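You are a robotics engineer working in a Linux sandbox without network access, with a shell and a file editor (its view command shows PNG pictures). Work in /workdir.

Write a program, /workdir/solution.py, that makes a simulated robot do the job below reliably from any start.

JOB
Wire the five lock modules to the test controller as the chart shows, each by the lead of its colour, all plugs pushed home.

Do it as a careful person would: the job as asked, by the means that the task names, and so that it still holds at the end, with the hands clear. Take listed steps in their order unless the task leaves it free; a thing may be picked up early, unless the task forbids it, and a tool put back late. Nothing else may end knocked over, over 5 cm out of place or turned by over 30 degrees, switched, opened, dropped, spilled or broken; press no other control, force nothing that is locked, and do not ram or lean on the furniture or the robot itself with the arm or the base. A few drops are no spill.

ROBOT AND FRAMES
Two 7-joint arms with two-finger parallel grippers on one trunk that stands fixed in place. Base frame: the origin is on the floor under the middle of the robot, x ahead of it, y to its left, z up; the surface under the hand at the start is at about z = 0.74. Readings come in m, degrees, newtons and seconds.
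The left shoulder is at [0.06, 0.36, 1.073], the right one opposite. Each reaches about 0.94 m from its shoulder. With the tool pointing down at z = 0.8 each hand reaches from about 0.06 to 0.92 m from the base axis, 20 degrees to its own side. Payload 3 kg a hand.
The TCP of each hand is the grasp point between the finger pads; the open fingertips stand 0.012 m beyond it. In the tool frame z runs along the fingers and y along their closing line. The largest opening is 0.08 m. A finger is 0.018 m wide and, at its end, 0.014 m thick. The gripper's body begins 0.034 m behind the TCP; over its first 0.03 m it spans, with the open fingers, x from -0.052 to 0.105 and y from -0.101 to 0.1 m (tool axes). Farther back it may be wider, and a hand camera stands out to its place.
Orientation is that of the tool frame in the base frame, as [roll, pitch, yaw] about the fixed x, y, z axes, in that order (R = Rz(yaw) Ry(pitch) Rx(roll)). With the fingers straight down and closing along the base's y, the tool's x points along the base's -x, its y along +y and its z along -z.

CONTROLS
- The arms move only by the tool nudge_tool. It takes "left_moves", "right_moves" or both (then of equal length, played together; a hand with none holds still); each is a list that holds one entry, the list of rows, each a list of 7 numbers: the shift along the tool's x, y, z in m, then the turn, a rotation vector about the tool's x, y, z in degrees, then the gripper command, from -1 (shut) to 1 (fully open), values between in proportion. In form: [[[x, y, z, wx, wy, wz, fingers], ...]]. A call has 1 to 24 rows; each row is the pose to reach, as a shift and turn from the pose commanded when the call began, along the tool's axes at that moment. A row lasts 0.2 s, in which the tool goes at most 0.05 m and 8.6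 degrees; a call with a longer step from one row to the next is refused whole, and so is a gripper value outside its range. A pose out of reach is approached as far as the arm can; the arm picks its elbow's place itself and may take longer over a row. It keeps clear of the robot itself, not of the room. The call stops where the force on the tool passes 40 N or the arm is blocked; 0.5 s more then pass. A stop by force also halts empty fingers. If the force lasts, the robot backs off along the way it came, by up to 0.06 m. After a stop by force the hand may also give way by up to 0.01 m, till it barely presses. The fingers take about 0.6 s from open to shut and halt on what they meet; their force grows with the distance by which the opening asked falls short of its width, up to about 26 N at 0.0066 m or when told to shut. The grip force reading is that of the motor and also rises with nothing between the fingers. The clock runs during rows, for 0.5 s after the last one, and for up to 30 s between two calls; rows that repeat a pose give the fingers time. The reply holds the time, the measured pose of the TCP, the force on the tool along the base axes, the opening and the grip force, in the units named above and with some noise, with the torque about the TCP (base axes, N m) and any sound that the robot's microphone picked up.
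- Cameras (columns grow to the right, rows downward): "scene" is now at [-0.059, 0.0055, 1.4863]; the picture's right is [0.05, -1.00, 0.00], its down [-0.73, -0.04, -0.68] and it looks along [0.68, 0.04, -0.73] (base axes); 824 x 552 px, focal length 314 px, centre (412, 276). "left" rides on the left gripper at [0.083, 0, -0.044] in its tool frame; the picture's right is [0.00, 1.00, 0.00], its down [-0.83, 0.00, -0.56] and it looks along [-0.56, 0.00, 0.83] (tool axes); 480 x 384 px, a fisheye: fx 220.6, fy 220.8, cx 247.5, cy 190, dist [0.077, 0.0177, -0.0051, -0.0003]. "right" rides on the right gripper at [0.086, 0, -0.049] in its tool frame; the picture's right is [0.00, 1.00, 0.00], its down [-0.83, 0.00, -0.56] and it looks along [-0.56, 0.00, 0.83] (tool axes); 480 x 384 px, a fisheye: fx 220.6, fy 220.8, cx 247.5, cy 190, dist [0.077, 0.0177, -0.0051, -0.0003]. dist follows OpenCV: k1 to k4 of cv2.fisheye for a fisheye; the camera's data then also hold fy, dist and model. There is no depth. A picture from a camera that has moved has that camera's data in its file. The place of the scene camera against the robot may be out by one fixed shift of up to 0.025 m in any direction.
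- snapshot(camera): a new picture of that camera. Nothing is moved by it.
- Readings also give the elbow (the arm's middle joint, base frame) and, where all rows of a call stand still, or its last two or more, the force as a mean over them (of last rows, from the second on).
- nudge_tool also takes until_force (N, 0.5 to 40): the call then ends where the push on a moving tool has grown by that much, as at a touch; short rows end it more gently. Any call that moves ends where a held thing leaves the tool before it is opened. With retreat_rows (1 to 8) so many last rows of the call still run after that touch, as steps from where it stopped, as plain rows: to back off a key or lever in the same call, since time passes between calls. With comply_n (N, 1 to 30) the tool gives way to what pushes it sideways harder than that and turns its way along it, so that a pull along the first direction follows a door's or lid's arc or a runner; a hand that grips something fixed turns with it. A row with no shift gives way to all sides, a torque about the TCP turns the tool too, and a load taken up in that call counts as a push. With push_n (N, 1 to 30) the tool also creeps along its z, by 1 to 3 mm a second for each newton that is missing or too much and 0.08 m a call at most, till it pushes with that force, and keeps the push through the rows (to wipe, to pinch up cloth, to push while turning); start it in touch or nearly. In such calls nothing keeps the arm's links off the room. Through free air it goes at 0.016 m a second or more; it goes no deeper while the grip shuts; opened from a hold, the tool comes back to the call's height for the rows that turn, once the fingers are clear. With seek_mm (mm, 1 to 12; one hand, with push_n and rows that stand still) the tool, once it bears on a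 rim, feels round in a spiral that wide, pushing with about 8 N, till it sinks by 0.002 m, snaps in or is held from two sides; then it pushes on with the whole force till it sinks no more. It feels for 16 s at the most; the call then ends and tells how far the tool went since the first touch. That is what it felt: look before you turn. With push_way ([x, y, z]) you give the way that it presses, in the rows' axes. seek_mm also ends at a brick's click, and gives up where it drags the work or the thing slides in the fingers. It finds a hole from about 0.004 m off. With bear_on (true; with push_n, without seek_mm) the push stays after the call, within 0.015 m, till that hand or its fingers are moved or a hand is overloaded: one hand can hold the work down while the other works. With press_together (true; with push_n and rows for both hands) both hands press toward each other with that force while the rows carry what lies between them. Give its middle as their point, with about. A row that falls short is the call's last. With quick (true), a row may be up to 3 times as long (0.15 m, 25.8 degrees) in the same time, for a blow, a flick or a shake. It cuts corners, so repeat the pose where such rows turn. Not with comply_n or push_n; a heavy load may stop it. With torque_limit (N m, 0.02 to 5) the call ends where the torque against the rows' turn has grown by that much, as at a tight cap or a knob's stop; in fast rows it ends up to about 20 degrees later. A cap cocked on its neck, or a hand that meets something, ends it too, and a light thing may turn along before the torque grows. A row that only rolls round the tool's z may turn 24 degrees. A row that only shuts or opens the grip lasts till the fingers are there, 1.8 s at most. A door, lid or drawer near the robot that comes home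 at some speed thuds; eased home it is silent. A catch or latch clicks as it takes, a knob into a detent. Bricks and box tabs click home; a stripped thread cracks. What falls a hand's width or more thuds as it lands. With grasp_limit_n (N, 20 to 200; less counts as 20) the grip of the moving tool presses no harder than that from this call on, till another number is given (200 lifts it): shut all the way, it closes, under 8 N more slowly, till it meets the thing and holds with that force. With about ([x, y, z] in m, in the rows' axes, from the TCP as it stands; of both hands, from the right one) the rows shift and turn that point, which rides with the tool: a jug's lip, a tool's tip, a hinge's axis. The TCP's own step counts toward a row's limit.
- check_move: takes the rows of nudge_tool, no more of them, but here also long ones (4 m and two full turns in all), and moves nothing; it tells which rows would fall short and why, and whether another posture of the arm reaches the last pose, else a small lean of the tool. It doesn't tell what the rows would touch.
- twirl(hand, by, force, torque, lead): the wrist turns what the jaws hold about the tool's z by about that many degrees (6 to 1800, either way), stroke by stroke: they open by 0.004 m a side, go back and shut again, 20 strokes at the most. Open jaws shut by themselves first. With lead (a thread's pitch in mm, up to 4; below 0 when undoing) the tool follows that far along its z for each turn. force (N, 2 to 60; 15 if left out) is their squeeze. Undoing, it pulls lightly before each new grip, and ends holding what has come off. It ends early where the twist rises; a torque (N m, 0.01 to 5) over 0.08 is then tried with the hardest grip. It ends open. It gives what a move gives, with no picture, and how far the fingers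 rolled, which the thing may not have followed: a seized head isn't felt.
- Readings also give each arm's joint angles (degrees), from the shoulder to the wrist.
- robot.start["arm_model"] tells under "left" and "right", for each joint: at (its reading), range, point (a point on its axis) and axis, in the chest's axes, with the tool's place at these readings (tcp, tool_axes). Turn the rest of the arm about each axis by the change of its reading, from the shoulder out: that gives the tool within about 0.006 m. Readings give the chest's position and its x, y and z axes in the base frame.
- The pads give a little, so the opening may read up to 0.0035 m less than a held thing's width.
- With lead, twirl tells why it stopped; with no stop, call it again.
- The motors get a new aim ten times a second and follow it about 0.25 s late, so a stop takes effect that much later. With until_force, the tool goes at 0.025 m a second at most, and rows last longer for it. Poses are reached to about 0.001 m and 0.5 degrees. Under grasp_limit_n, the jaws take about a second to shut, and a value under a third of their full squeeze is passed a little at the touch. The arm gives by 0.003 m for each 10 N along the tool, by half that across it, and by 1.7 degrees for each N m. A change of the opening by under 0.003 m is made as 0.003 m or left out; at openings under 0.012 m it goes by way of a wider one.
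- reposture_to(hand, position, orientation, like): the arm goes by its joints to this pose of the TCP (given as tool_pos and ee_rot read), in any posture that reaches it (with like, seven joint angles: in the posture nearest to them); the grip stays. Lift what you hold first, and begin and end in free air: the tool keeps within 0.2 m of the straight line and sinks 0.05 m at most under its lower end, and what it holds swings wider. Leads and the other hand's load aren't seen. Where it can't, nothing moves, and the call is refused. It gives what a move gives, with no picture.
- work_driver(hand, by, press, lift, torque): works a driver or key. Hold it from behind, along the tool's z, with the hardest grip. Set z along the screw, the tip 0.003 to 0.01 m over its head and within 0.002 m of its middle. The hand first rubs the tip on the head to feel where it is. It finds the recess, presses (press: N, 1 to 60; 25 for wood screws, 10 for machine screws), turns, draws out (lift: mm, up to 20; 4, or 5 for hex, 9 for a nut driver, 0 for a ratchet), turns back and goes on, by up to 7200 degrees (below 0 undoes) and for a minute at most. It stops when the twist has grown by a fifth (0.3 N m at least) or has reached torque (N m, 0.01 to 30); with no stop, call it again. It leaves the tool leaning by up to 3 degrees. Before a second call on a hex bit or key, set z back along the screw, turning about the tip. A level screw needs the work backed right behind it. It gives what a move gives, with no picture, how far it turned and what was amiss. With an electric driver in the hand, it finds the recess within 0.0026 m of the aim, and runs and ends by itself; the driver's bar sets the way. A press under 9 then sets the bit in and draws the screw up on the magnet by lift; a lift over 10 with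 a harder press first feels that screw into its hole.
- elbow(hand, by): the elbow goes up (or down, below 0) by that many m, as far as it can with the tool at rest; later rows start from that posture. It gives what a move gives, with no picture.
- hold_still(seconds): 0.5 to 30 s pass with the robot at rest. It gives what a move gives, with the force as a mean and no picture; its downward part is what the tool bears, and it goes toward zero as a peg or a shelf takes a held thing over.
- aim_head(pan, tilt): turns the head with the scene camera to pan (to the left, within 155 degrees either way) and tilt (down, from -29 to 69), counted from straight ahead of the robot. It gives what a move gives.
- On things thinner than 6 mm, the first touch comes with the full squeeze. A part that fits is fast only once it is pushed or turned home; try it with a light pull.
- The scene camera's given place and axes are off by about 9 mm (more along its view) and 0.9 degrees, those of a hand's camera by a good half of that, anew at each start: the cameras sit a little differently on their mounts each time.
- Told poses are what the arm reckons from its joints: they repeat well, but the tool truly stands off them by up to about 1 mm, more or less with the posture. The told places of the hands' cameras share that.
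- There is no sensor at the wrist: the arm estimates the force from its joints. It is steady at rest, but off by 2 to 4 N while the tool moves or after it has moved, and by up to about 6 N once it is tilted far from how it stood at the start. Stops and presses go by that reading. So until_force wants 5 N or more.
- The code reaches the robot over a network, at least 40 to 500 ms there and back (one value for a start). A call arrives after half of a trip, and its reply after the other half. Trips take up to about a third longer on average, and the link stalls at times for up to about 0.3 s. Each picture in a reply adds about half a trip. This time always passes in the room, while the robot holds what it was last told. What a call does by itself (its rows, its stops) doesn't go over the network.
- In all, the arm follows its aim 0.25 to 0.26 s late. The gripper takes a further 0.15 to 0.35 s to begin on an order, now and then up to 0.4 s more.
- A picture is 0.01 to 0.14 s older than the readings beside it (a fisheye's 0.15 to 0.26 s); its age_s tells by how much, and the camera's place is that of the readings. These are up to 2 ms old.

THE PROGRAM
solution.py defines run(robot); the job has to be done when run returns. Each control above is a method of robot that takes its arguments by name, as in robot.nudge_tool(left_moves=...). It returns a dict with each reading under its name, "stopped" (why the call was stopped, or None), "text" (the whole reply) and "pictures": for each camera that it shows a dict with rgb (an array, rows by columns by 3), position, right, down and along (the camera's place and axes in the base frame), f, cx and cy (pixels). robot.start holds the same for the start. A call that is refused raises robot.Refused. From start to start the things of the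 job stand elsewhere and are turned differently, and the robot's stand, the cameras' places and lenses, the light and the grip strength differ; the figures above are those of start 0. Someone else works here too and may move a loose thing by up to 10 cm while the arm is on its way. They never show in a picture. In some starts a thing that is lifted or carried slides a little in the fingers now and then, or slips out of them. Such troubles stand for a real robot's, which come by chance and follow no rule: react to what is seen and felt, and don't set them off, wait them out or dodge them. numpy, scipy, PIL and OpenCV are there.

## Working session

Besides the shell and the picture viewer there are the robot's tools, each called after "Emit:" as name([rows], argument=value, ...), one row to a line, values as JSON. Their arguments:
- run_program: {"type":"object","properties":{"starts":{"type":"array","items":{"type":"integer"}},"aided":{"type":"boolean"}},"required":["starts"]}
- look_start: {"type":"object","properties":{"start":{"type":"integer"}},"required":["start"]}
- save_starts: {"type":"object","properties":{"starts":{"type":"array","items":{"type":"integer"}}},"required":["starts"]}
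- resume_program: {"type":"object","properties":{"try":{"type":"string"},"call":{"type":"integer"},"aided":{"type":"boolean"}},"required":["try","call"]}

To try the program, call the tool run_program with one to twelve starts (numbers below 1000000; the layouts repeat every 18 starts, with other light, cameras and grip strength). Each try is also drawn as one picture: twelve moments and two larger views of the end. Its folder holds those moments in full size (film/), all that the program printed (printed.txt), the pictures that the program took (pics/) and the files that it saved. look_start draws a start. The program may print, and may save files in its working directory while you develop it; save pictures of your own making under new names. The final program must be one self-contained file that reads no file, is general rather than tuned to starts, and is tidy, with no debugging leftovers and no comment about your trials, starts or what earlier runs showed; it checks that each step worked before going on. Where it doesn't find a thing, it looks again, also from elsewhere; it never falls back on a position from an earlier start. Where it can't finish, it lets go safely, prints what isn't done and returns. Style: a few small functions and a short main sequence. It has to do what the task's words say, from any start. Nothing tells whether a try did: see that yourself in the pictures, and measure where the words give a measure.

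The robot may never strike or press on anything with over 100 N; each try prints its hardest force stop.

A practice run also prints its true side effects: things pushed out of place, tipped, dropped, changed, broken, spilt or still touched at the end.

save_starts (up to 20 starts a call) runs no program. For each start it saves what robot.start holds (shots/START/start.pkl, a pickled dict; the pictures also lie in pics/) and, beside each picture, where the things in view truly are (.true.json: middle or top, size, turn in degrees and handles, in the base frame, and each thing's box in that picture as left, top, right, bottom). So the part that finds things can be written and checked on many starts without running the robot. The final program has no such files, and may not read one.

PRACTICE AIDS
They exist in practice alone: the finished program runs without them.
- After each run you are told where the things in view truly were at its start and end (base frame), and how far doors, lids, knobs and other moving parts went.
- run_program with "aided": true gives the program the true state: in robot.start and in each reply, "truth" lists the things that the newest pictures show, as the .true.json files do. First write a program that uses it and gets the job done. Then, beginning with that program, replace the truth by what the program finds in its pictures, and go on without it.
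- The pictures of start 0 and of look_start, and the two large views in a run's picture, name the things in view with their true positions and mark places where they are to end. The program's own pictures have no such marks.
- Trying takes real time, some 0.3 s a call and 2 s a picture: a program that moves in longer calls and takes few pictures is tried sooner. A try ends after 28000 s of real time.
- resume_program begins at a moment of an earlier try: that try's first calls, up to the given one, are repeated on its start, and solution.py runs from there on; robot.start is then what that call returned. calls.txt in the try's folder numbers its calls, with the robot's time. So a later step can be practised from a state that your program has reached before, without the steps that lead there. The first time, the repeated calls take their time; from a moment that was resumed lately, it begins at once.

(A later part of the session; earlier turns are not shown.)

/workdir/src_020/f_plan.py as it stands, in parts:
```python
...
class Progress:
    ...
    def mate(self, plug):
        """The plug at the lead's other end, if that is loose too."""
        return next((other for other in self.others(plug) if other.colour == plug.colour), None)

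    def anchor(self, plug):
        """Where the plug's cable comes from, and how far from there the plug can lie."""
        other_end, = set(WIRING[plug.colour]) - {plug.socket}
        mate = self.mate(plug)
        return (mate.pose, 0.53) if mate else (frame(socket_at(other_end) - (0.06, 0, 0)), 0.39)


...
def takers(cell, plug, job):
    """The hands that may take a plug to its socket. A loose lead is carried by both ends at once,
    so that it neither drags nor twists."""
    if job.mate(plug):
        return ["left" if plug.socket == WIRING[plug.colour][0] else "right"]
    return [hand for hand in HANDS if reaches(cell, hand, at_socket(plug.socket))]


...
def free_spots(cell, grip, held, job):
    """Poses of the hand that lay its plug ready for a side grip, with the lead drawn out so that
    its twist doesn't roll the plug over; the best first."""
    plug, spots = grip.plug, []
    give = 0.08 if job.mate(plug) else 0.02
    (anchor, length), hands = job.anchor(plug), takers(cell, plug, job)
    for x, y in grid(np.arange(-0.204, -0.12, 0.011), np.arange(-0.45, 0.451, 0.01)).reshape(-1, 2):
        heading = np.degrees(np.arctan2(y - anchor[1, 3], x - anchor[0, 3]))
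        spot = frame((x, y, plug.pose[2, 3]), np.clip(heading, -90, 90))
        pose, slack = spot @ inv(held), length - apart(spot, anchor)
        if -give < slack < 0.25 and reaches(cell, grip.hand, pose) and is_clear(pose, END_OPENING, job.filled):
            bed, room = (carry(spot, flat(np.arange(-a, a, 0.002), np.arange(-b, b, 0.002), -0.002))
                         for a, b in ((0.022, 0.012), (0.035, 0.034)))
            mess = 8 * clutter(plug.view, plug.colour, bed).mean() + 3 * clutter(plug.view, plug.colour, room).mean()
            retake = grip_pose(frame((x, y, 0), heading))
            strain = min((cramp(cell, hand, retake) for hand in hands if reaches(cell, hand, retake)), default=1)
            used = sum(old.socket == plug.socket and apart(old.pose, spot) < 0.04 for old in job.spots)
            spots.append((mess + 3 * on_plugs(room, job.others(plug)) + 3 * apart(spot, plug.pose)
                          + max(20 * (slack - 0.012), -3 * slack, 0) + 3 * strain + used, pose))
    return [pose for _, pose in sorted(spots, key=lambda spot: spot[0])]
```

```bash
cd /workdir && cat src/g_do.py src/dev.py src/z_run.py
```

```text
# ---------------------------------------------------------------- handling

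CARRY_Z, MAX_STEPS = 0.07, 70


def aside(hand, *ys):
    """Where an idle hand waits while the other works at those places."""
    side = HANDS[hand]
    return frame((-0.06, side * (0.45 + max(0, *(side * y for y in ys))), 0.2), 0, -15)


def look_closely(cell, grips, job):
    """The grips as planned anew from just above their plugs; none if a plug isn't there."""
    poses = {hand: aside(hand, grips[0].pose[1, 3]) for hand in HANDS}
    for grip in grips:
        x, y = grip.plug.pose[:2, 3]
        poses[grip.hand] = frame((min(x, -0.03), y, 0.10), angles(grip.pose)[0], 4)
    if not cell.travel(poses):
        return []
    anew = []
    for grip in grips:
        x, y = grip.plug.pose[:2, 3]
        seen = find_plugs(cell.look(grip.hand), grip.plug.colour, (x - 0.045, x + 0.045), (y - 0.045, y + 0.045), 0.0005)
        seen = [plug._replace(socket=grip.plug.socket) for plug in seen if apart(plug.pose, grip.plug.pose) < 0.025]
        dbg_close(cell, grip.hand, grip.plug, seen)
        if not (seen and (new := best_grip(cell, seen[0], job, [grip.hand]))):
            return []
        anew.append(new._replace(plugs_in=new.plugs_in and grip.plugs_in))
    return first_things_first(anew)


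def seize(cell, grip, job):
    """Closes the fingers on a plug; gives its pose in the hand, or None if their width is wrong."""
    hand, plug = grip.hand, grip.plug
    dbg("grip", plug.socket, hand, grip.kinds[2][1:], "t%.0f" % angles(grip.pose)[1], grip.cost, grip.plugs_in, np.round(cell.state[hand + "_joint angles"]).astype(int))
    cell.fingers[hand] = grip.opening
    if not cell.move({hand: [raised(grip.entry, 0.05), raised(grip.entry, 0.016)]}, step=0.03):
        return None
    cell.move({hand: [grip.entry, grip.pose]}, step=0.003, until_force=10)
    dbg("down", (cell.pose(hand)[:3, 3] - grip.pose[:3, 3]) * 1000)
    if not cell.is_at(hand, grip.pose):
        return None
    width, here = cell.grip(hand, 0.0), cell.pose(hand)
    dbg("width", width)
    if not (0.024 < width < 0.037 if abs(grip.turn) == 90 else 0.0095 < width < 0.018):
        return None
    lies_flat = abs(grip.turn) == 90 or 0.0136 < width < 0.0154
    if grip.plugs_in and not lies_flat and SOCKETS[plug.socket][1] == "flat":
        job.rolled.add(plug.socket)
        return None
    level = frame((*here[:2, 3], BODY[2 if lies_flat else 1] / 2), angles(here)[0])
    centre = carry(level, (carry(inv(level), plug.pose[:3, 3])[0], 0, 0))
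    return inv(here) @ frame(centre, angles(here)[0] - grip.turn)


def lift(cell, grips):
    """Lifts the held plugs; one with another lead across its pin is first drawn out from under that."""
    paths = {}
    for grip in grips:
        here, plug = cell.pose(grip.hand), grip.plug
        pin = carry(plug.pose, flat(np.arange(0.004, 0.04, 0.002), np.arange(-0.01, 0.0101, 0.002), 0))
        if clutter(plug.view, plug.colour, pin).mean() > 0.04:
            dbg("backout", plug.socket)
            here = frame((0, 0, 0.003) - 0.03 * plug.pose[:3, 0]) @ here
        paths[grip.hand] = [here, at_height(here, 0.045)]
    cell.move(paths, step=0.012)


def lay(cell, poses):
    """Sets the held plugs down with the hands at these poses; whether they got there."""
    paths = {hand: [at_height(cell.pose(hand), CARRY_Z), at_height(pose, CARRY_Z), raised(pose, 0.015)]
             for hand, pose in poses.items()}
    if not (cell.can_follow(paths) and cell.move(paths, step=0.03)):
        return False
    cell.move({hand: [raised(pose, 0.001)] for hand, pose in poses.items()}, step=0.003, until_force=8)
    return True


def put_down(cell, grips, held, job):
    """Puts a whole lead back as it lay, or a single plug at a free spot."""
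    grips = [grip for grip in grips if cell.holds(grip.hand)]
    if len(grips) == 2 and lay(cell, {grip.hand: grip.pose for grip in grips}):
        dbg("put back")
        return
    for grip in grips:
        for pose in [*free_spots(cell, grip, held[grip.hand], job)[:60:10], grip.pose]:
            if not cell.holds(grip.hand) or lay(cell, {grip.hand: pose}):
                break
        dbg("lay", (cell.pose(grip.hand) @ held[grip.hand])[:3, 3], angles(cell.pose(grip.hand) @ held[grip.hand]))
        job.laid(grip.plug, cell.pose(grip.hand) @ held[grip.hand])


def let_go(cell, hands):
    """Opens the fingers a little and draws the hands up and away from the rig."""
    paths = {}
    for hand in hands:
        if cell.fingers[hand] == 0:
            cell.grip(hand, max(cell.width(hand) + 0.009, SIDE_OPENING))
        here = cell.pose(hand)
        clear = frame((min(here[0, 3] - 0.005, -0.06), here[1, 3], max(here[2, 3], 0.11)), *angles(here))
        paths[hand] = [frame((-0.004, 0, 0.025)) @ here, clear]
    cell.move(paths)


def press(cell, hand):
    """Pushes firmly, feels round if the plug doesn't snap in, then eases off."""
    cell.push(hand, 30, 1.6)
    dbg_pushed(cell, hand, "plain")
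    if "snap" not in cell.sounds and cell.holds(hand):
        cell.push(hand, 30, 0.4, seek_mm=2)
        dbg_pushed(cell, hand, "more")
    cell.push(hand, 6, 1.0)


def plug_in(cell, grip, held, job):
    """Carries the held plug to its socket and pushes it home; whether it snapped in. The other hand
    makes way, or brings the lead's other end along."""
    def before(gap, drop=0.0):
        return frame(socket - (BODY[0] / 2 + gap, 0, drop)) @ inv(held)

    hand, name = grip.hand, grip.plug.socket
    other, = HANDS.keys() - {hand}
    socket, pin = socket_at(name), PIN[SOCKETS[name][1]]
    waiting = frame((-0.075, socket[1] + 0.35 * HANDS[other], CARRY_Z), 45 * HANDS[other], SIDE_TILT)
    paths = {hand: [at_height(cell.pose(hand), CARRY_Z), at_height(before(0.05), CARRY_Z), before(0.032, 0.003)],
             other: [at_height(cell.pose(other), CARRY_Z), waiting] if cell.holds(other) else [aside(other, socket[1])]}
    if not (reaches(cell, hand, before(0)) and cell.can_follow({**paths, hand: [*paths[hand], before(0)]})
            and cell.move(paths, step=0.03) and cell.holds(hand)):
        return False
    view = cell.look(hand)
    seen = find_socket(view, name, 0.004)
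    socket = socket if seen is None else seen
    dbg_held(cell, hand, name, held, view, seen)
    height = BODY[2] if cell.width(hand) > 0.013 else BODY[1]
    held = inv(cell.pose(hand)) @ fit_held(view, COLOUR[name], cell.pose(hand) @ held, height)
    dbg_fit(cell, hand, name, held, seen)
    cell.heard("snap")
    if cell.move({hand: [before(pin + 0.004)]}, step=0.006) and cell.holds(hand):
        cell.push(hand, 10, 1.4)
        dbg_pushed(cell, hand, "light")
        if job.tried[name] or cell.pose(hand)[0, 3] < before(pin + 0.001)[0, 3]:
            cell.push(hand, 30, 0.4, seek_mm=4)
            dbg_pushed(cell, hand, "feel")
        press(cell, hand)
        job.tried[name] += 1
    if cell.heard("snap"):
        return True
    cell.move({hand: [before(0.032)]}, step=0.006)
    return False


def move_plugs(cell, planned, job):
    """Takes plugs to their sockets or else to better places on the table; whether they could be taken."""
    grips, held = look_closely(cell, planned, job), {}
    for grip in grips:
        if (pose := seize(cell, grip, job)) is None:
            break
        held[grip.hand] = pose
    for grip in grips[len(held):][:1] or grips or planned:
        job.tried.update(grip.kinds)
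    taken = bool(grips) and len(held) == len(grips)
    if taken:
        lift(cell, grips)
        for grip in grips:
            if not (grip.plugs_in and cell.holds(grip.hand) and plug_in(cell, grip, held[grip.hand], job)):
                break
            job.plugged(grip.plug)
            let_go(cell, [grip.hand])
        put_down(cell, grips, held, job)
    if hands := [grip.hand for grip in grips if grip.plug.socket not in job.home]:
        let_go(cell, hands)
    return taken


def press_home(cell, name, job):
    """Takes hold of a plug that sticks in its socket and pushes it home; whether that worked."""
    pose = at_socket(name)
    hand, idle = sorted(HANDS, key=lambda hand: stance(cell, hand, pose)[0])
    if cell.travel({hand: frame((-0.04, 0, 0.05)) @ pose, idle: aside(idle, pose[1, 3])}) and cell.move({hand: [raised(pose, 0.025)]}):
        if cell.move({hand: [pose]}, step=0.003, until_force=10) and cell.grip(hand, 0.0) > 0.008:
            dbg("again", name)
            press(cell, hand)
            if cell.heard("snap") or cell.pose(hand)[0, 3] > pose[0, 3] - 0.002:
                job.home.add(name)
    let_go(cell, [hand])
    return name in job.home


def draw_out(cell, name, job):
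    """Draws a plug that can't be seen or can't be taken into the open by its cable; whether it got hold of that."""
    colour, lost = COLOUR[name], job.places[name]
    if all(plug.socket != name for plug in job.loose):
        over_edge = [cable for view in job.views for cable in find_cable(view, colour) if cable[0, 3] < TABLE_EDGE + 0.012]
        lost = min(over_edge, key=lambda cable: apart(cable, lost), default=lost)
    if not (pinch := best_pinch(cell, job.views, colour, lost, job)):
        return False
    hand, pose = pinch
    other, = HANDS.keys() - {hand}
    if not (cell.travel({hand: raised(pose, 0.09), other: aside(other, pose[1, 3])})
            and (pinch := best_pinch(cell, [cell.look(hand)], colour, pose, job, [hand]))):
        return False
    pose = pinch[1]
    dbg("pinch", name, hand, pose[:3, 3], angles(pose)[0], lost[:2, 3])
    cell.move({hand: [raised(pose, 0.05), raised(pose, 0.016)]}, step=0.03)
    cell.move({hand: [pose]}, step=0.003, until_force=8)
    if caught := cell.is_at(hand, pose) and 0.001 < cell.grip(hand, 0.0) < 0.008:
        x, z, along = (-0.16, 0.22, 0.1) if lost[0, 3] < TABLE_EDGE + 0.02 else (-0.2, 0.04, 0.05)
        above = frame((x, pose[1, 3], z), angles(pose)[0])
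        goal = frame((0, -along if name == WIRING[colour][0] else along, 0.025 - z)) @ above
        cell.move({hand: [at_height(pose, z), above, goal]}, step=0.01, until_force=9)
    dbg("tugged", caught, cell.width(hand), cell.pose(hand)[:3, 3])
    let_go(cell, [hand])
    return caught


def advance(cell, job):
    """Does the next piece of work; whether it got hold of anything."""
    if job.filled - job.home:
        return press_home(cell, min(job.filled - job.home), job)
    colour = job.next_lead()
    grips = [grip for plug in job.ends(colour) if (grip := best_grip(cell, plug, job))]
    if stuck := set(WIRING[colour]) - job.filled - {grip.plug.socket for grip in grips}:
        if job.misses < 2:
            return False
        if draw_out(cell, sorted(stuck)[job.tried[colour] % len(stuck)], job):
            return True
    if all(grip.plugs_in for grip in grips):
        grips = shut_in(cell, colour, job) or grips
    return bool(grips) and move_plugs(cell, first_things_first(grips), job)


def wire(cell, job):
    """Looks, moves a lead or a plug, and looks again, till all are home."""
    for _ in range(MAX_STEPS):
        survey(cell, job)
        if len(job.home) == len(SOCKETS):
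            return
        job.misses = 0 if advance(cell, job) else job.misses + 1
    raise GiveUp("too many attempts")

import pickle, os
LOG = []
CELL = []
def fmt(a):
    if isinstance(a, np.ndarray): return np.array2string(np.round(a, 4 if np.abs(a).max(initial=0) < 1.5 else 1), separator=',', suppress_small=True).replace(' ', '').replace('\n', '')
    if isinstance(a, (float, np.floating)): return '%.4g' % a
    return str(a)
LINES = []
def dbg(*a):
    line = ' '.join(['[%5.1f]' % (CELL[0].state['time'] if CELL else 0), *[fmt(x) for x in a]])
    LINES.append(line)
    if not CELL or a[0] == 'DONE': print(line)
def hook(cell):
    CELL.append(cell); cell.truth = []
    look = cell.look
    def look2(hand):
        import sys
        view = look(hand)
        f = sys._getframe(1)
        tag = f.f_code.co_name if not f.f_code.co_name.startswith('<') else f.f_back.f_code.co_name
        LOG.append(dict(hand=hand, tag=tag, pic=view.picture, pose=view.pose.copy(), grip=cell.pose(hand), width=cell.width(hand), bench=cell.bench[hand].copy(), time=cell.state['time'], joints=cell.state[hand + '_joint angles'], truth=cell.truth))
        view.k = len(LOG) - 1
        return view
    cell.look = look2
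    class Spy:
        def __init__(s, r): s.r = r; s.n = 0
        def __getattr__(s, name):
            a = getattr(s.r, name)
            if not callable(a) or name in ('Refused', 'start'): return a
            def call(**kw):
                r = a(**kw); s.n += 1
                if name == 'snapshot': cell.truth = r.get('truth', [])
                if r.get('stopped') or r.get('heard', 'snap') != 'snap':
                    dbg('   call', s.n, name, str(r.get('stopped'))[:110], r.get('heard', ''), [v for k, v in r.items() if 'first touch' in k])
                return r
            return call
    cell.robot = Spy(cell.robot)
def true_plugs(cell, hand, truth=None):
    out = []
    for t in (cell.truth if truth is None else truth):
        if t['name'].endswith('plug'):
            col = t['name'].split()[0]
            p = inv(cell.bench[hand]) @ frame(t['centre'], t['yaw'] + 90, t['tilt'] - 90)
            out.append((col, p @ frame((-0.002 if col == 'green' else 0, 0, 0))))
    return out
def save_log():
    pickle.dump(LOG, open('log.pkl', 'wb')); open('log.txt', 'w').write('\n'.join(LINES) + '\n')
def nearest_true(cell, hand, colour, pose, truth=None):
    P = [p for c, p in true_plugs(cell, hand, truth) if c == colour]
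    return min(P, key=lambda p: apart(p, pose)) if P else None
def perr(pose, true):
    if true is None: return '?'
    d = inv(frame(true[:3, 3], angles(true)[0])) @ pose
    return '(%.1f %.1f %.1f h%.0f p%.0f)' % (*(d[:3, 3] * 1000), angles(d)[0], angles(true)[1])
def dbg_survey(cell, plugs, done, views):
    out = []
    for p in plugs:
        l = LOG[p.view.k]; t = nearest_true(cell, l['hand'], p.colour, p.pose, l['truth'])
        bad = t is not None and (apart(t, p.pose) > 0.008 or 20 < abs(wrap(angles(t)[0] - angles(p.pose)[0])) < 160)
        out.append('%s:%.0f,%.0f,%.0f/%.1f%s' % (p.socket, *(p.pose[:2, 3] * 1000), angles(p.pose)[0], p.score, '!BAD' + perr(p.pose, t) if bad else ''))
    dbg('survey #%d' % (len(LOG) - 2), 'MISSING' if len(plugs) + len(done) < 10 else '', *out, 'in %d min %.2f' % (len(done), min([max(shows_plug_in(v, n) for v in views) for n in done], default=0)))
def dbg_options(options):
    dbg('  opts', *['%s:%.1f%s' % (p.socket, c, '' if g.plugs_in else 'r') for c, p, g in sorted(options, key=lambda o: o[0])])
def dbg_close(cell, hand, plug, seen):
    dbg('close #%d' % (len(LOG) - 1), plug.socket, *(['%.2f' % seen[0].score, perr(seen[0].pose, nearest_true(cell, hand, plug.colour, seen[0].pose))] if seen else ['NOT SEEN']))
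HELD = {}
def dbg_held(cell, hand, name, held, view, seen):
    LOG[-1].update(held=held, colour=COLOUR[name], socket=name); HELD.update(held=held, name=name)
    p = cell.pose(hand) @ held
    dbg('held #%d' % (len(LOG) - 1), perr(p, nearest_true(cell, hand, COLOUR[name], p)), 'sock', None if seen is None else np.round((seen - socket_at(name))[1:] * 1000, 1), 'j', np.round(cell.state[hand + '_joint angles'])[[0, 2, 4, 5]].astype(int))
def dbg_fit(cell, hand, name, held, seen):
    p = cell.pose(hand) @ held; t = nearest_true(cell, hand, COLOUR[name], p); d = inv(HELD['held']) @ held; HELD.update(held=held)
    if t is not None and seen is not None: t = frame(seen - socket_at(name)) @ t
    dbg('fit', 'z%.1f p%.0f' % (d[2, 3] * 1000, angles(d)[1]), '' if t is None else 'tipz %.1f' % (1000 * (carry(p, (0.0225, 0, 0))[2] - t[2, 3] - 0.0225 * t[2, 0] * np.sign(t[0, 0]))))
def dbg_pushed(cell, hand, tag):
    p = cell.pose(hand) @ HELD.get('held', np.eye(4))
    dbg('pushed', tag, '%.1f' % (-1000 * (BODY[0] / 2 + p[0, 3])), 'snap' if 'snap' in cell.sounds else 'F%s' % np.round(cell.state[hand + '_force']))
def dbg_can(reply):
    if 'would fall short' in reply['text']: dbg('CANNOT', reply['text'][:200].replace('\n', ' '))
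def dbg_short(cell, goal):
    if not cell.state.get('stopped'):
        dbg('SHORT', *[(h, fmt((cell.pose(h)[:3, 3] - p[:3, 3]) * 1000), fmt(angles(cell.pose(h)) - angles(p)), cell.state[h + '_joint angles']) for h, p in goal.items() if not cell.is_at(h, p)])


def run(robot):
    cell, job = Cell(robot), Progress()
    hook(cell)
    try:
        calibrate(cell)
        wire(cell, job)
    except GiveUp as reason:
        let_go(cell, HANDS)
        print(f"Stopped: {reason}. Not plugged in: {', '.join(sorted(SOCKETS.keys() - job.home))}.")
    dbg("DONE", len(job.home), sorted(SOCKETS.keys() - job.home))
    save_log()
```

```bash
cd /workdir && python3 - <<'E'
p='src/f_plan.py'; s=open(p).read()
s=s.replace("""    give = 0.08 if job.mate(plug) else 0.02
    (anchor, length), hands = job.anchor(plug), takers(cell, plug, job)
""","""    give = 0.08 if job.mate(plug) else 0.02
    drag_cost = 10 if any(old.colour == plug.colour and old.socket != plug.socket for old in job.spots) else 3
    (anchor, length), hands = job.anchor(plug), takers(cell, plug, job)
""")
s=s.replace("max(20 * (slack - 0.012), -3 * slack, 0)","max(20 * (slack - 0.012), -drag_cost * slack, 0)")
open(p,'w').write(s)
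E
sh build.sh; diff src_020/f_plan.py src/f_plan.py; cat brief.py; ls
```

```text
178a179
>     drag_cost = 10 if any(old.colour == plug.colour and old.socket != plug.socket for old in job.spots) else 3
192c193
<                           + max(20 * (slack - 0.012), -3 * slack, 0) + 3 * strain + used, pose))
---
>                           + max(20 * (slack - 0.012), -drag_cost * slack, 0) + 3 * strain + used, pose))
import sys,re
def brief(run,t0=0,t1=1e9):
    line=''
    for l in open(f'runs/{run}/log.txt').read().split('\n'):
        if not l.startswith('['): continue
        t=float(l[1:l.index(']')]); b=l[l.index(']')+1:].strip()
        if not t0<=t<=t1 or b.startswith(('opts','cal ','scene','hand rig','pushed light')) or 'it sank' in b: continue
        if b.startswith('survey'):
            if line: print(line)
            line='%3.0f %s%s%s'%(t,b.split()[1],' MISS' if 'MISSING' in b else '',''.join(' '+x.split(':')[0]+'!BAD' for x in b.split() if 'BAD' in x)); continue
        w=b.split()
        if w[0]=='down':
            d=eval(b[5:]); b='' if max(map(abs,d))<2 else 'down'+str([round(x) for x in d]).replace(' ','')
        elif w[0]=='close':
            m=re.search(r'\((\S+) (\S+) (\S+) h(\S+) p(\S+)\)',b)
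            b=w[2]+' NOTSEEN' if 'NOT' in b else ('' if not m or (abs(float(m[1]))<4.5 and abs(float(m[2]))<3.5 and abs(float(m[5]))<8 and not 10<abs(float(m[4]))<170) else w[2]+m[0])
        elif w[0]=='grip':
            j=eval(w[8]); b=w[1]+':'+w[2][0]+('' if w[3]+w[4]=='(0,0)' else w[3]+w[4]+w[5])+('' if float(w[6])<(1.0 if w[7]=='True' else 2.2) else ' c%.1f'%float(w[6]))+(' '+w[8] if max(abs(j[2]),abs(j[4]))>70 else '')
        elif w[0]=='width': b='w%.0f'%(float(w[1])*1000)
        elif w[0]=='held':
            m=re.search(r'\((\S+) (\S+) (\S+) h(\S+) p(\S+)\)',b)
            b=('' if not m or (max(abs(float(m[i])) for i in (1,2,3))<3.5 and abs(float(m[5]))<6) else 'held'+m[0])+(' nosock' if 'None' in b else '')
        elif w[0]=='fit': b='' if len(w)<5 or abs(float(w[4]))<2 else b
        elif w[0]=='pushed': b='feel' if w[1]=='feel' else ('moreOK' if w[1]=='more' else 'OK') if 'snap' in b else 'FAIL '+' '.join(w[2:])
        elif w[0]=='lay':
            a=eval(w[1]); c=eval(w[2]); b='lay %d,%d,%d h%d'%(a[0]*1000,a[1]*1000,a[2]*1000,c[0])
        elif w[0]=='SHORT': b=re.sub(r"[' ]|\.\d*",'',b)
        elif w[0]=='backout': b='bo'
        elif w[0]=='unwind': b='unw-'+w[1][0]+(w[2] if t0 else '')
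        elif w[0]=='call' and 'by as much as' in b: b='touch'
        elif w[0]=='call': b='!'+re.sub(r'\(\w+ hand\)','',' '.join(w[1:]).replace('nudge_tool stopped in ','').replace('the commanded pose is now the measured one',''))[:60]
        if b: line+=' '+b[:110]
    print(line)
a=sys.argv[1:]
if len(a)>1 and '_' not in a[1]: brief(a[0],*map(float,a[1:]))
else:
    for r in a: print(r); brief(r)
ba.py
ba0.pkl
base.py
brief.py
build.sh
close.py
ex1.py
ex2.py
ex3.py
ex4.py
ex5.py
ex6.py
ex7.py
geo.py
held.py
held009.pkl
held013.pkl
heldall.pkl
lay18.pkl
load.py
mk.py
mont.py
orth.py
pics
pushes.py
raw.py
replay.py
runs
shots
solution.py
src
src_009
src_013
src_017
src_020
start0
t1.py
t10.py
t11.py
t12.py
t13.py
t14.py
t15.py
t16.py
t17.py
t18.py
t19.py
t2.py
t20.py
t21.py
t22.py
t23.py
t24.py
t25.py
t26.py
t27.py
t3.py
t4.py
t5.py
t6.py
t7.py
t8.py
t9.py
v
x.py
```

Emit:
run_program(starts=[45,39,37,40,50,43,47,52,36,41,42,44], aided=true)

```text
start 45: the program ran to its end; ended at 382 s after 242 calls; force stops 0; side effects: none; picture: runs/021_start45/film.png
truly, at the start (base frame, m): white lead middle [0.493, -0.227, 0.743]; white plug middle [0.463, 0.03, 0.746], turned 9.0 degrees; white plug middle [0.524, -0.485, 0.746], turned -171.0 degrees; red lead middle [0.43, -0.232, 0.742]; red plug middle [0.387, 0.025, 0.746], turned 9.0 degrees; red plug middle [0.469, -0.49, 0.746], turned -171.0 degrees; blue lead middle [0.546, -0.126, 0.742]; blue plug middle [0.546, 0.134, 0.746], turned 0.0 degrees; blue plug middle [0.542, -0.387, 0.746], turned 180.0 degrees; green lead middle [0.452, -0.012, 0.742]; green plug middle [0.464, 0.251, 0.746], turned -2.0 degrees; green plug middle [0.453, -0.274, 0.746], turned -173.0 degrees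; yellow lead middle [0.461, -0.079, 0.744]; yellow plug middle [0.43, 0.163, 0.746], turned 31.0 degrees; yellow plug middle [0.481, -0.332, 0.746], turned -163.0 degrees; wiring chart middle [0.808, -0.114, 0.923], turned -86.0 degrees
truly, at the end (base frame, m): white lead middle [0.508, 0.01, 0.758]; white plug middle [0.58, 0.185, 0.776], turned -88.0 degrees; white plug middle [0.58, -0.02, 0.776], turned -89.0 degrees; red lead middle [0.454, -0.102, 0.755]; red plug middle [0.581, 0.022, 0.776], turned -90.0 degrees; red plug middle [0.581, -0.22, 0.776], turned -90.0 degrees; blue lead middle [0.48, -0.039, 0.758]; blue plug middle [0.58, 0.096, 0.776], turned -89.0 degrees; blue plug middle [0.58, -0.104, 0.775], turned -90.0 degrees; green lead middle [0.495, -0.155, 0.757]; green plug middle [0.583, -0.146, 0.776], turned -91.0 degrees; green plug middle [0.583, -0.303, 0.776], turned -90.0 degrees; yellow lead middle [0.493, -0.193, 0.754]; yellow plug middle [0.581, -0.062, 0.776], turned -90.0 degrees; yellow plug middle [0.581, -0.386, 0.776], turned -90.0 degrees; wiring chart middle [0.808, -0.114, 0.923], turned -86.0 degrees
[381.5] DONE 10 []

start 39: the program ran to its end; ended at 395 s after 252 calls; force stops 1, the hardest at 40 N; side effects: none; picture: runs/021_start39/film.png
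truly, at the start (base frame, m): white lead middle [0.462, -0.034, 0.743]; white plug middle [0.473, 0.226, 0.746], turned -3.0 degrees; white plug middle [0.445, -0.293, 0.746], turned 178.0 degrees; red lead middle [0.421, 0.08, 0.742]; red plug middle [0.463, 0.334, 0.746], turned -1.0 degrees; red plug middle [0.375, -0.174, 0.746], turned 170.0 degrees; blue lead middle [0.535, 0.007, 0.742]; blue plug middle [0.548, 0.267, 0.746], turned -3.0 degrees; blue plug middle [0.519, -0.253, 0.746], turned 177.0 degrees; green lead middle [0.419, -0.021, 0.743]; green plug middle [0.433, 0.242, 0.746], turned -3.0 degrees; green plug middle [0.402, -0.282, 0.746], turned -179.0 degrees; yellow lead middle [0.449, 0.042, 0.743]; yellow plug middle [0.507, 0.294, 0.746], turned -10.0 degrees; yellow plug middle [0.436, -0.214, 0.746], turned -170.0 degrees; wiring chart middle [0.82, -0.045, 0.923], turned -85.0 degrees
truly, at the end (base frame, m): white lead middle [0.508, 0.159, 0.761]; white plug middle [0.58, 0.336, 0.776], turned -89.0 degrees; white plug middle [0.58, 0.13, 0.776], turned -90.0 degrees; red lead middle [0.454, 0.046, 0.756]; red plug middle [0.581, 0.172, 0.776], turned -90.0 degrees; red plug middle [0.581, -0.07, 0.776], turned -90.0 degrees; blue lead middle [0.482, 0.1, 0.755]; blue plug middle [0.58, 0.245, 0.776], turned -88.0 degrees; blue plug middle [0.58, 0.046, 0.776], turned -90.0 degrees; green lead middle [0.46, -0.034, 0.757]; green plug middle [0.583, 0.004, 0.776], turned -90.0 degrees; green plug middle [0.583, -0.153, 0.776], turned -90.0 degrees; yellow lead middle [0.5, -0.037, 0.756]; yellow plug middle [0.581, 0.088, 0.776], turned -90.0 degrees; yellow plug middle [0.581, -0.236, 0.776], turned -91.0 degrees; wiring chart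 middle [0.82, -0.045, 0.923], turned -85.0 degrees
[394.1] DONE 10 []

start 37: the program ran to its end; ended at 412 s after 236 calls; force stops 1, the hardest at 40 N; side effects: none; picture: runs/021_start37/film.png
truly, at the start (base frame, m): white lead middle [0.455, -0.038, 0.742]; white plug middle [0.451, 0.223, 0.746], turned 1.0 degrees; white plug middle [0.456, -0.298, 0.746], turned -179.0 degrees; red lead middle [0.391, -0.031, 0.742]; red plug middle [0.374, 0.23, 0.746], turned 3.0 degrees; red plug middle [0.405, -0.291, 0.746], turned -176.0 degrees; blue lead middle [0.538, -0.011, 0.742]; blue plug middle [0.534, 0.25, 0.746], turned 0.0 degrees; blue plug middle [0.537, -0.271, 0.746], turned -180.0 degrees; green lead middle [0.434, 0.061, 0.742]; green plug middle [0.439, 0.324, 0.746], turned -4.0 degrees; green plug middle [0.428, -0.202, 0.746], turned 179.0 degrees; yellow lead middle [0.501, 0.093, 0.742]; yellow plug middle [0.51, 0.353, 0.746], turned -2.0 degrees; yellow plug middle [0.488, -0.168, 0.746], turned 178.0 degrees; wiring chart middle [0.824, 0.002, 0.923], turned -93.0 degrees
truly, at the end (base frame, m): white lead middle [0.457, 0.205, 0.754]; white plug middle [0.58, 0.336, 0.776], turned -90.0 degrees; white plug middle [0.58, 0.13, 0.776], turned -89.0 degrees; red lead middle [0.454, 0.048, 0.757]; red plug middle [0.581, 0.172, 0.776], turned -90.0 degrees; red plug middle [0.581, -0.07, 0.776], turned -90.0 degrees; blue lead middle [0.501, 0.087, 0.754]; blue plug middle [0.58, 0.246, 0.776], turned -90.0 degrees; blue plug middle [0.58, 0.046, 0.776], turned -90.0 degrees; green lead middle [0.449, -0.057, 0.755]; green plug middle [0.583, 0.004, 0.776], turned -90.0 degrees; green plug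 middle [0.583, -0.153, 0.776], turned -90.0 degrees; yellow lead middle [0.47, -0.076, 0.754]; yellow plug middle [0.581, 0.088, 0.776], turned -90.0 degrees; yellow plug middle [0.581, -0.236, 0.776], turned -90.0 degrees; wiring chart middle [0.824, 0.002, 0.923], turned -93.0 degrees
[411.0] DONE 10 []

start 40: the program ran to its end; ended at 409 s after 260 calls; force stops 0; side effects: none; picture: runs/021_start40/film.png
truly, at the start (base frame, m): white lead middle [0.459, -0.063, 0.742]; white plug middle [0.448, 0.197, 0.746], turned 2.0 degrees; white plug middle [0.466, -0.323, 0.746], turned -178.0 degrees; red lead middle [0.398, -0.068, 0.742]; red plug middle [0.385, 0.193, 0.746], turned 3.0 degrees; red plug middle [0.409, -0.328, 0.746], turned -177.0 degrees; blue lead middle [0.555, -0.039, 0.742]; blue plug middle [0.555, 0.221, 0.746], turned 0.0 degrees; blue plug middle [0.553, -0.3, 0.746], turned 180.0 degrees; green lead middle [0.42, 0.154, 0.742]; green plug middle [0.422, 0.417, 0.746], turned -1.0 degrees; green plug middle [0.414, -0.109, 0.746], turned 179.0 degrees; yellow lead middle [0.514, 0.004, 0.742]; yellow plug middle [0.521, 0.264, 0.746], turned -2.0 degrees; yellow plug middle [0.503, -0.257, 0.746], turned 178.0 degrees; wiring chart middle [0.795, -0.048, 0.923], turned -88.0 degrees
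truly, at the end (base frame, m): white lead middle [0.455, 0.161, 0.754]; white plug middle [0.58, 0.286, 0.776], turned -90.0 degrees; white plug middle [0.58, 0.08, 0.776], turned -90.0 degrees; red lead middle [0.454, -0.002, 0.756]; red plug middle [0.581, 0.122, 0.776], turned -90.0 degrees; red plug middle [0.581, -0.12, 0.775], turned -90.0 degrees; blue lead middle [0.487, 0.046, 0.754]; blue plug middle [0.58, 0.196, 0.776], turned -89.0 degrees; blue plug middle [0.58, -0.004, 0.776], turned -90.0 degrees; green lead middle [0.451, -0.101, 0.755]; green plug middle [0.583, -0.046, 0.776], turned -90.0 degrees; green plug middle [0.583, -0.203, 0.776], turned -90.0 degrees; yellow lead middle [0.498, -0.094, 0.752]; yellow plug middle [0.581, 0.038, 0.776], turned -90.0 degrees; yellow plug middle [0.581, -0.286, 0.776], turned -90.0 degrees; wiring chart middle [0.795, -0.048, 0.923], turned -88.0 degrees
[408.6] DONE 10 []

start 50: the program ran to its end; ended at 606 s after 335 calls; force stops 2, the hardest at 62 N; side effects: none; picture: runs/021_start50/film.png
truly, at the start (base frame, m): white lead middle [0.484, -0.146, 0.743]; white plug middle [0.464, 0.112, 0.746], turned 5.0 degrees; white plug middle [0.496, -0.403, 0.746], turned -180.0 degrees; red lead middle [0.435, -0.159, 0.745]; red plug middle [0.451, 0.09, 0.746], turned 16.0 degrees; red plug middle [0.4, -0.414, 0.746], turned 180.0 degrees; blue lead middle [0.528, -0.105, 0.742]; blue plug middle [0.52, 0.156, 0.746], turned 2.0 degrees; blue plug middle [0.533, -0.365, 0.746], turned -178.0 degrees; green lead middle [0.403, 0.022, 0.742]; green plug middle [0.375, 0.282, 0.746], turned 6.0 degrees; green plug middle [0.429, -0.237, 0.746], turned -179.0 degrees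; yellow lead middle [0.477, 0.012, 0.744]; yellow plug middle [0.474, 0.273, 0.746], turned 0.0 degrees; yellow plug middle [0.456, -0.246, 0.746], turned 168.0 degrees; wiring chart middle [0.855, 0.021, 0.923], turned -98.0 degrees
truly, at the end (base frame, m): white lead middle [0.473, 0.094, 0.765]; white plug middle [0.579, 0.236, 0.776], turned -90.0 degrees; white plug middle [0.58, 0.029, 0.775], turned -87.0 degrees; red lead middle [0.455, -0.043, 0.753]; red plug middle [0.581, 0.072, 0.776], turned -90.0 degrees; red plug middle [0.581, -0.17, 0.775], turned -90.0 degrees; blue lead middle [0.486, 0.012, 0.757]; blue plug middle [0.58, 0.145, 0.776], turned -86.0 degrees; blue plug middle [0.58, -0.054, 0.776], turned -89.0 degrees; green lead middle [0.448, -0.169, 0.754]; green plug middle [0.583, -0.096, 0.776], turned -90.0 degrees; green plug middle [0.583, -0.253, 0.776], turned -90.0 degrees; yellow lead middle [0.514, -0.14, 0.753]; yellow plug middle [0.581, -0.012, 0.776], turned -90.0 degrees; yellow plug middle [0.581, -0.336, 0.776], turned -90.0 degrees; wiring chart middle [0.855, 0.021, 0.923], turned -98.0 degrees
[604.4] DONE 10 []

start 43: the program ran to its end; ended at 492 s after 284 calls; force stops 0; side effects: none; picture: runs/021_start43/film.png
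truly, at the start (base frame, m): white lead middle [0.579, -0.119, 0.742]; white plug middle [0.56, 0.14, 0.746], turned 4.0 degrees; white plug middle [0.601, -0.379, 0.746], turned -174.0 degrees; red lead middle [0.483, -0.028, 0.742]; red plug middle [0.48, 0.233, 0.746], turned 0.0 degrees; red plug middle [0.482, -0.289, 0.746], turned -180.0 degrees; blue lead middle [0.652, -0.045, 0.742]; blue plug middle [0.651, 0.215, 0.746], turned 0.0 degrees; blue plug middle [0.649, -0.306, 0.746], turned 180.0 degrees; green lead middle [0.528, 0.09, 0.742]; green plug middle [0.538, 0.353, 0.746], turned -3.0 degrees; green plug middle [0.514, -0.172, 0.746], turned 177.0 degrees; yellow lead middle [0.603, 0.03, 0.742]; yellow plug middle [0.597, 0.29, 0.746], turned 1.0 degrees; yellow plug middle [0.607, -0.231, 0.746], turned -177.0 degrees
truly, at the end (base frame, m): white lead middle [0.567, 0.092, 0.754]; white plug middle [0.68, 0.236, 0.776], turned -90.0 degrees; white plug middle [0.68, 0.03, 0.776], turned -89.0 degrees; red lead middle [0.555, -0.038, 0.757]; red plug middle [0.681, 0.072, 0.776], turned -90.0 degrees; red plug middle [0.681, -0.17, 0.776], turned -90.0 degrees; blue lead middle [0.561, 0.035, 0.757]; blue plug middle [0.68, 0.146, 0.776], turned -90.0 degrees; blue plug middle [0.68, -0.054, 0.776], turned -90.0 degrees; green lead middle [0.55, -0.154, 0.754]; green plug middle [0.683, -0.096, 0.776], turned -90.0 degrees; green plug middle [0.683, -0.253, 0.776], turned -90.0 degrees; yellow lead middle [0.574, -0.162, 0.753]; yellow plug middle [0.681, -0.012, 0.776], turned -90.0 degrees; yellow plug middle [0.681, -0.336, 0.776], turned -90.0 degrees; wiring chart middle [0.921, 0.068, 0.923], turned -85.0 degrees
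[490.5] DONE 10 []

start 47: the program ran to its end; ended at 407 s after 243 calls; force stops 0; side effects: none; picture: runs/021_start47/film.png
truly, at the start (base frame, m): white lead middle [0.633, -0.066, 0.743]; white plug middle [0.654, 0.194, 0.75], turned -12.0 degrees; white plug middle [0.632, -0.326, 0.746], turned -179.0 degrees; red lead middle [0.513, 0.089, 0.742]; red plug middle [0.51, 0.35, 0.746], turned 0.0 degrees; red plug middle [0.512, -0.171, 0.746], turned -180.0 degrees; blue lead middle [0.684, 0.046, 0.742]; blue plug middle [0.684, 0.306, 0.746], turned 0.0 degrees; blue plug middle [0.68, -0.215, 0.746], turned 180.0 degrees; green lead middle [0.604, 0.161, 0.742]; green plug middle [0.655, 0.412, 0.746], turned -4.0 degrees; green plug middle [0.575, -0.096, 0.746], turned 178.0 degrees; yellow lead middle [0.622, 0.074, 0.743]; yellow plug middle [0.618, 0.325, 0.746], turned 15.0 degrees; yellow plug middle [0.59, -0.182, 0.746], turned 174.0 degrees
truly, at the end (base frame, m): white lead middle [0.655, 0.162, 0.76]; white plug middle [0.73, 0.336, 0.776], turned -89.0 degrees; white plug middle [0.73, 0.13, 0.776], turned -90.0 degrees; red lead middle [0.604, 0.048, 0.754]; red plug middle [0.731, 0.172, 0.776], turned -90.0 degrees; red plug middle [0.731, -0.07, 0.775], turned -90.0 degrees; blue lead middle [0.637, 0.088, 0.754]; blue plug middle [0.73, 0.246, 0.776], turned -90.0 degrees; blue plug middle [0.73, 0.046, 0.775], turned -90.0 degrees; green lead middle [0.638, -0.023, 0.757]; green plug middle [0.733, 0.004, 0.776], turned -91.0 degrees; green plug middle [0.733, -0.153, 0.776], turned -90.0 degrees; yellow lead middle [0.643, -0.043, 0.76]; yellow plug middle [0.731, 0.088, 0.776], turned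 -90.0 degrees; yellow plug middle [0.731, -0.236, 0.776], turned -91.0 degrees; wiring chart middle [0.986, 0.084, 0.923], turned -85.0 degrees
[405.2] DONE 10 []

start 52: the program ran to its end; ended at 469 s after 307 calls; force stops 1, the hardest at 40 N; side effects: none; picture: runs/021_start52/film.png
truly, at the start (base frame, m): white lead middle [0.669, -0.116, 0.743]; white plug middle [0.655, 0.145, 0.746], turned 3.0 degrees; white plug middle [0.68, -0.376, 0.746], turned -177.0 degrees; red lead middle [0.502, -0.056, 0.742]; red plug middle [0.483, 0.204, 0.746], turned 4.0 degrees; red plug middle [0.517, -0.316, 0.746], turned -176.0 degrees; blue lead middle [0.593, -0.031, 0.742]; blue plug middle [0.577, 0.229, 0.746], turned 3.0 degrees; blue plug middle [0.605, -0.291, 0.746], turned -177.0 degrees; green lead middle [0.539, 0.135, 0.742]; green plug middle [0.538, 0.398, 0.746], turned 0.0 degrees; green plug middle [0.537, -0.128, 0.746], turned -180.0 degrees; yellow lead middle [0.621, 0.081, 0.742]; yellow plug middle [0.623, 0.341, 0.746], turned -2.0 degrees; yellow plug middle [0.641, -0.179, 0.746], turned -168.0 degrees; wiring chart middle [0.89, 0.053, 0.923], turned -88.0 degrees
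truly, at the end (base frame, m): white lead middle [0.559, 0.151, 0.754]; white plug middle [0.681, 0.286, 0.776], turned -90.0 degrees; white plug middle [0.68, 0.079, 0.775], turned -88.0 degrees; red lead middle [0.556, 0.005, 0.754]; red plug middle [0.681, 0.122, 0.776], turned -90.0 degrees; red plug middle [0.681, -0.12, 0.776], turned -90.0 degrees; blue lead middle [0.616, 0.03, 0.755]; blue plug middle [0.68, 0.196, 0.776], turned -90.0 degrees; blue plug middle [0.68, -0.004, 0.776], turned -90.0 degrees; green lead middle [0.569, -0.077, 0.756]; green plug middle [0.683, -0.046, 0.776], turned -90.0 degrees; green plug middle [0.683, -0.203, 0.776], turned -90.0 degrees; yellow lead middle [0.609, -0.098, 0.755]; yellow plug middle [0.681, 0.038, 0.776], turned -90.0 degrees; yellow plug middle [0.681, -0.286, 0.776], turned -90.0 degrees; wiring chart middle [0.89, 0.053, 0.923], turned -88.0 degrees
[468.4] DONE 10 []

start 36: the program ran to its end; ended at 421 s after 229 calls; force stops 0; side effects: none; picture: runs/021_start36/film.png
truly, at the start (base frame, m): white lead middle [0.595, -0.122, 0.742]; white plug middle [0.611, 0.138, 0.746], turned -4.0 degrees; white plug middle [0.576, -0.382, 0.746], turned 176.0 degrees; red lead middle [0.502, -0.064, 0.742]; red plug middle [0.498, 0.197, 0.746], turned 1.0 degrees; red plug middle [0.502, -0.324, 0.746], turned -179.0 degrees; blue lead middle [0.667, -0.12, 0.742]; blue plug middle [0.688, 0.14, 0.746], turned -5.0 degrees; blue plug middle [0.642, -0.379, 0.746], turned 175.0 degrees; green lead middle [0.578, -0.026, 0.742]; green plug middle [0.584, 0.237, 0.746], turned -2.0 degrees; green plug middle [0.569, -0.289, 0.746], turned 178.0 degrees; yellow lead middle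 [0.646, 0.066, 0.742]; yellow plug middle [0.646, 0.326, 0.746], turned 0.0 degrees; yellow plug middle [0.643, -0.195, 0.746], turned 180.0 degrees; wiring chart middle [0.939, -0.122, 0.923], turned -87.0 degrees
truly, at the end (base frame, m): white lead middle [0.639, 0.069, 0.756]; white plug middle [0.73, 0.235, 0.776], turned -88.0 degrees; white plug middle [0.73, 0.03, 0.776], turned -90.0 degrees; red lead middle [0.604, -0.052, 0.755]; red plug middle [0.731, 0.072, 0.776], turned -90.0 degrees; red plug middle [0.731, -0.17, 0.776], turned -90.0 degrees; blue lead middle [0.623, 0.003, 0.753]; blue plug middle [0.73, 0.146, 0.776], turned -90.0 degrees; blue plug middle [0.73, -0.054, 0.775], turned -90.0 degrees; green lead middle [0.627, -0.111, 0.758]; green plug middle [0.733, -0.096, 0.776], turned -90.0 degrees; green plug middle [0.733, -0.253, 0.776], turned -90.0 degrees; yellow lead middle [0.62, -0.178, 0.754]; yellow plug middle [0.731, -0.012, 0.776], turned -90.0 degrees; yellow plug middle [0.731, -0.336, 0.776], turned -90.0 degrees; wiring chart middle [0.939, -0.122, 0.923], turned -87.0 degrees
[419.1] DONE 10 []

start 41: the program ran to its end; ended at 332 s after 229 calls; force stops 0; side effects: none; picture: runs/021_start41/film.png
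truly, at the start (base frame, m): white lead middle [0.6, -0.159, 0.743]; white plug middle [0.574, 0.1, 0.746], turned 5.0 degrees; white plug middle [0.621, -0.418, 0.746], turned -175.0 degrees; red lead middle [0.489, -0.125, 0.742]; red plug middle [0.477, 0.131, 0.746], turned 9.0 degrees; red plug middle [0.487, -0.383, 0.746], turned 179.0 degrees; blue lead middle [0.659, -0.072, 0.742]; blue plug middle [0.657, 0.188, 0.746], turned 0.0 degrees; blue plug middle [0.656, -0.333, 0.746], turned 180.0 degrees; green lead middle [0.475, -0.028, 0.743]; green plug middle [0.506, 0.23, 0.746], turned -5.0 degrees; green plug middle [0.464, -0.287, 0.746], turned -180.0 degrees; yellow lead middle [0.571, -0.042, 0.742]; yellow plug middle [0.619, 0.214, 0.746], turned -8.0 degrees; yellow plug middle [0.518, -0.297, 0.746], turned 169.0 degrees; wiring chart middle [0.876, -0.075, 0.923], turned -88.0 degrees
truly, at the end (base frame, m): white lead middle [0.61, 0.061, 0.767]; white plug middle [0.68, 0.235, 0.776], turned -89.0 degrees; white plug middle [0.68, 0.03, 0.776], turned -90.0 degrees; red lead middle [0.553, -0.054, 0.759]; red plug middle [0.681, 0.072, 0.776], turned -90.0 degrees; red plug middle [0.681, -0.17, 0.776], turned -90.0 degrees; blue lead middle [0.616, 0.0, 0.767]; blue plug middle [0.68, 0.146, 0.776], turned -89.0 degrees; blue plug middle [0.68, -0.054, 0.776], turned -90.0 degrees; green lead middle [0.548, -0.16, 0.757]; green plug middle [0.683, -0.096, 0.776], turned -90.0 degrees; green plug middle [0.683, -0.253, 0.776], turned -90.0 degrees; yellow lead middle [0.571, -0.167, 0.759]; yellow plug middle [0.681, -0.012, 0.776], turned -90.0 degrees; yellow plug middle [0.681, -0.336, 0.776], turned -90.0 degrees; wiring chart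 middle [0.876, -0.075, 0.923], turned -88.0 degrees
[331.0] DONE 10 []

start 42: the program ran to its end; ended at 311 s after 200 calls; force stops 0; side effects: none; picture: runs/021_start42/film.png
truly, at the start (base frame, m): white lead middle [0.606, -0.143, 0.742]; white plug middle [0.621, 0.117, 0.746], turned -8.0 degrees; white plug middle [0.585, -0.403, 0.746], turned 176.0 degrees; red lead middle [0.52, 0.013, 0.742]; red plug middle [0.512, 0.274, 0.746], turned 2.0 degrees; red plug middle [0.525, -0.248, 0.746], turned -178.0 degrees; blue lead middle [0.669, -0.126, 0.742]; blue plug middle [0.676, 0.134, 0.746], turned -2.0 degrees; blue plug middle [0.657, -0.386, 0.746], turned 178.0 degrees; green lead middle [0.576, 0.075, 0.742]; green plug middle [0.561, 0.338, 0.746], turned 3.0 degrees; green plug middle [0.58, -0.188, 0.746], turned -178.0 degrees; yellow lead middle [0.634, -0.055, 0.742]; yellow plug middle [0.628, 0.205, 0.746], turned 8.0 degrees; yellow plug middle [0.628, -0.316, 0.746], turned 180.0 degrees; wiring chart middle [0.981, 0.013, 0.923], turned -80.0 degrees
truly, at the end (base frame, m): white lead middle [0.623, 0.086, 0.755]; white plug middle [0.73, 0.236, 0.776], turned -89.0 degrees; white plug middle [0.73, 0.03, 0.776], turned -90.0 degrees; red lead middle [0.605, -0.062, 0.757]; red plug middle [0.731, 0.072, 0.776], turned -90.0 degrees; red plug middle [0.731, -0.17, 0.776], turned -90.0 degrees; blue lead middle [0.601, 0.045, 0.753]; blue plug middle [0.73, 0.146, 0.776], turned -90.0 degrees; blue plug middle [0.73, -0.054, 0.775], turned -91.0 degrees; green lead middle [0.609, -0.133, 0.756]; green plug middle [0.733, -0.096, 0.776], turned -90.0 degrees; green plug middle [0.733, -0.253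, 0.776], turned -90.0 degrees; yellow lead middle [0.621, -0.167, 0.754]; yellow plug middle [0.731, -0.012, 0.776], turned -90.0 degrees; yellow plug middle [0.731, -0.336, 0.776], turned -90.0 degrees; wiring chart middle [0.981, 0.013, 0.923], turned -80.0 degrees
[310.4] DONE 10 []

start 44: the program ran to its end; ended at 383 s after 215 calls; force stops 0; side effects: none; picture: runs/021_start44/film.png
truly, at the start (base frame, m): white lead middle [0.658, -0.115, 0.742]; white plug middle [0.608, 0.141, 0.746], turned 11.0 degrees; white plug middle [0.706, -0.37, 0.746], turned -170.0 degrees; red lead middle [0.552, -0.071, 0.743]; red plug middle [0.556, 0.177, 0.746], turned 22.0 degrees; red plug middle [0.515, -0.327, 0.746], turned 177.0 degrees; blue lead middle [0.675, -0.05, 0.743]; blue plug middle [0.684, 0.211, 0.746], turned -3.0 degrees; blue plug middle [0.65, -0.308, 0.746], turned 170.0 degrees; green lead middle [0.545, 0.034, 0.742]; green plug middle [0.517, 0.294, 0.746], turned 7.0 degrees; green plug middle [0.579, -0.226, 0.746], turned -173.0 degrees; yellow lead middle [0.638, 0.124, 0.743]; yellow plug middle [0.631, 0.385, 0.746], turned 2.0 degrees; yellow plug middle [0.611, -0.133, 0.746], turned 167.0 degrees; wiring chart middle [0.939, 0.127, 0.923], turned -90.0 degrees
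truly, at the end (base frame, m): white lead middle [0.657, 0.111, 0.758]; white plug middle [0.73, 0.286, 0.776], turned -89.0 degrees; white plug middle [0.73, 0.08, 0.776], turned -89.0 degrees; red lead middle [0.604, 0.0, 0.755]; red plug middle [0.731, 0.122, 0.776], turned -90.0 degrees; red plug middle [0.731, -0.12, 0.776], turned -90.0 degrees; blue lead middle [0.629, 0.056, 0.755]; blue plug middle [0.73, 0.196, 0.776], turned -90.0 degrees; blue plug middle [0.73, -0.004, 0.775], turned -90.0 degrees; green lead middle [0.597, -0.114, 0.755]; green plug middle [0.733, -0.046, 0.776], turned -90.0 degrees; green plug middle [0.733, -0.203, 0.776], turned -90.0 degrees; yellow lead middle [0.64, -0.094, 0.755]; yellow plug middle [0.731, 0.038, 0.776], turned -90.0 degrees; yellow plug middle [0.731, -0.286, 0.776], turned -90.0 degrees; wiring chart middle [0.939, 0.127, 0.923], turned -90.0 degrees
[381.1] DONE 10 []
```

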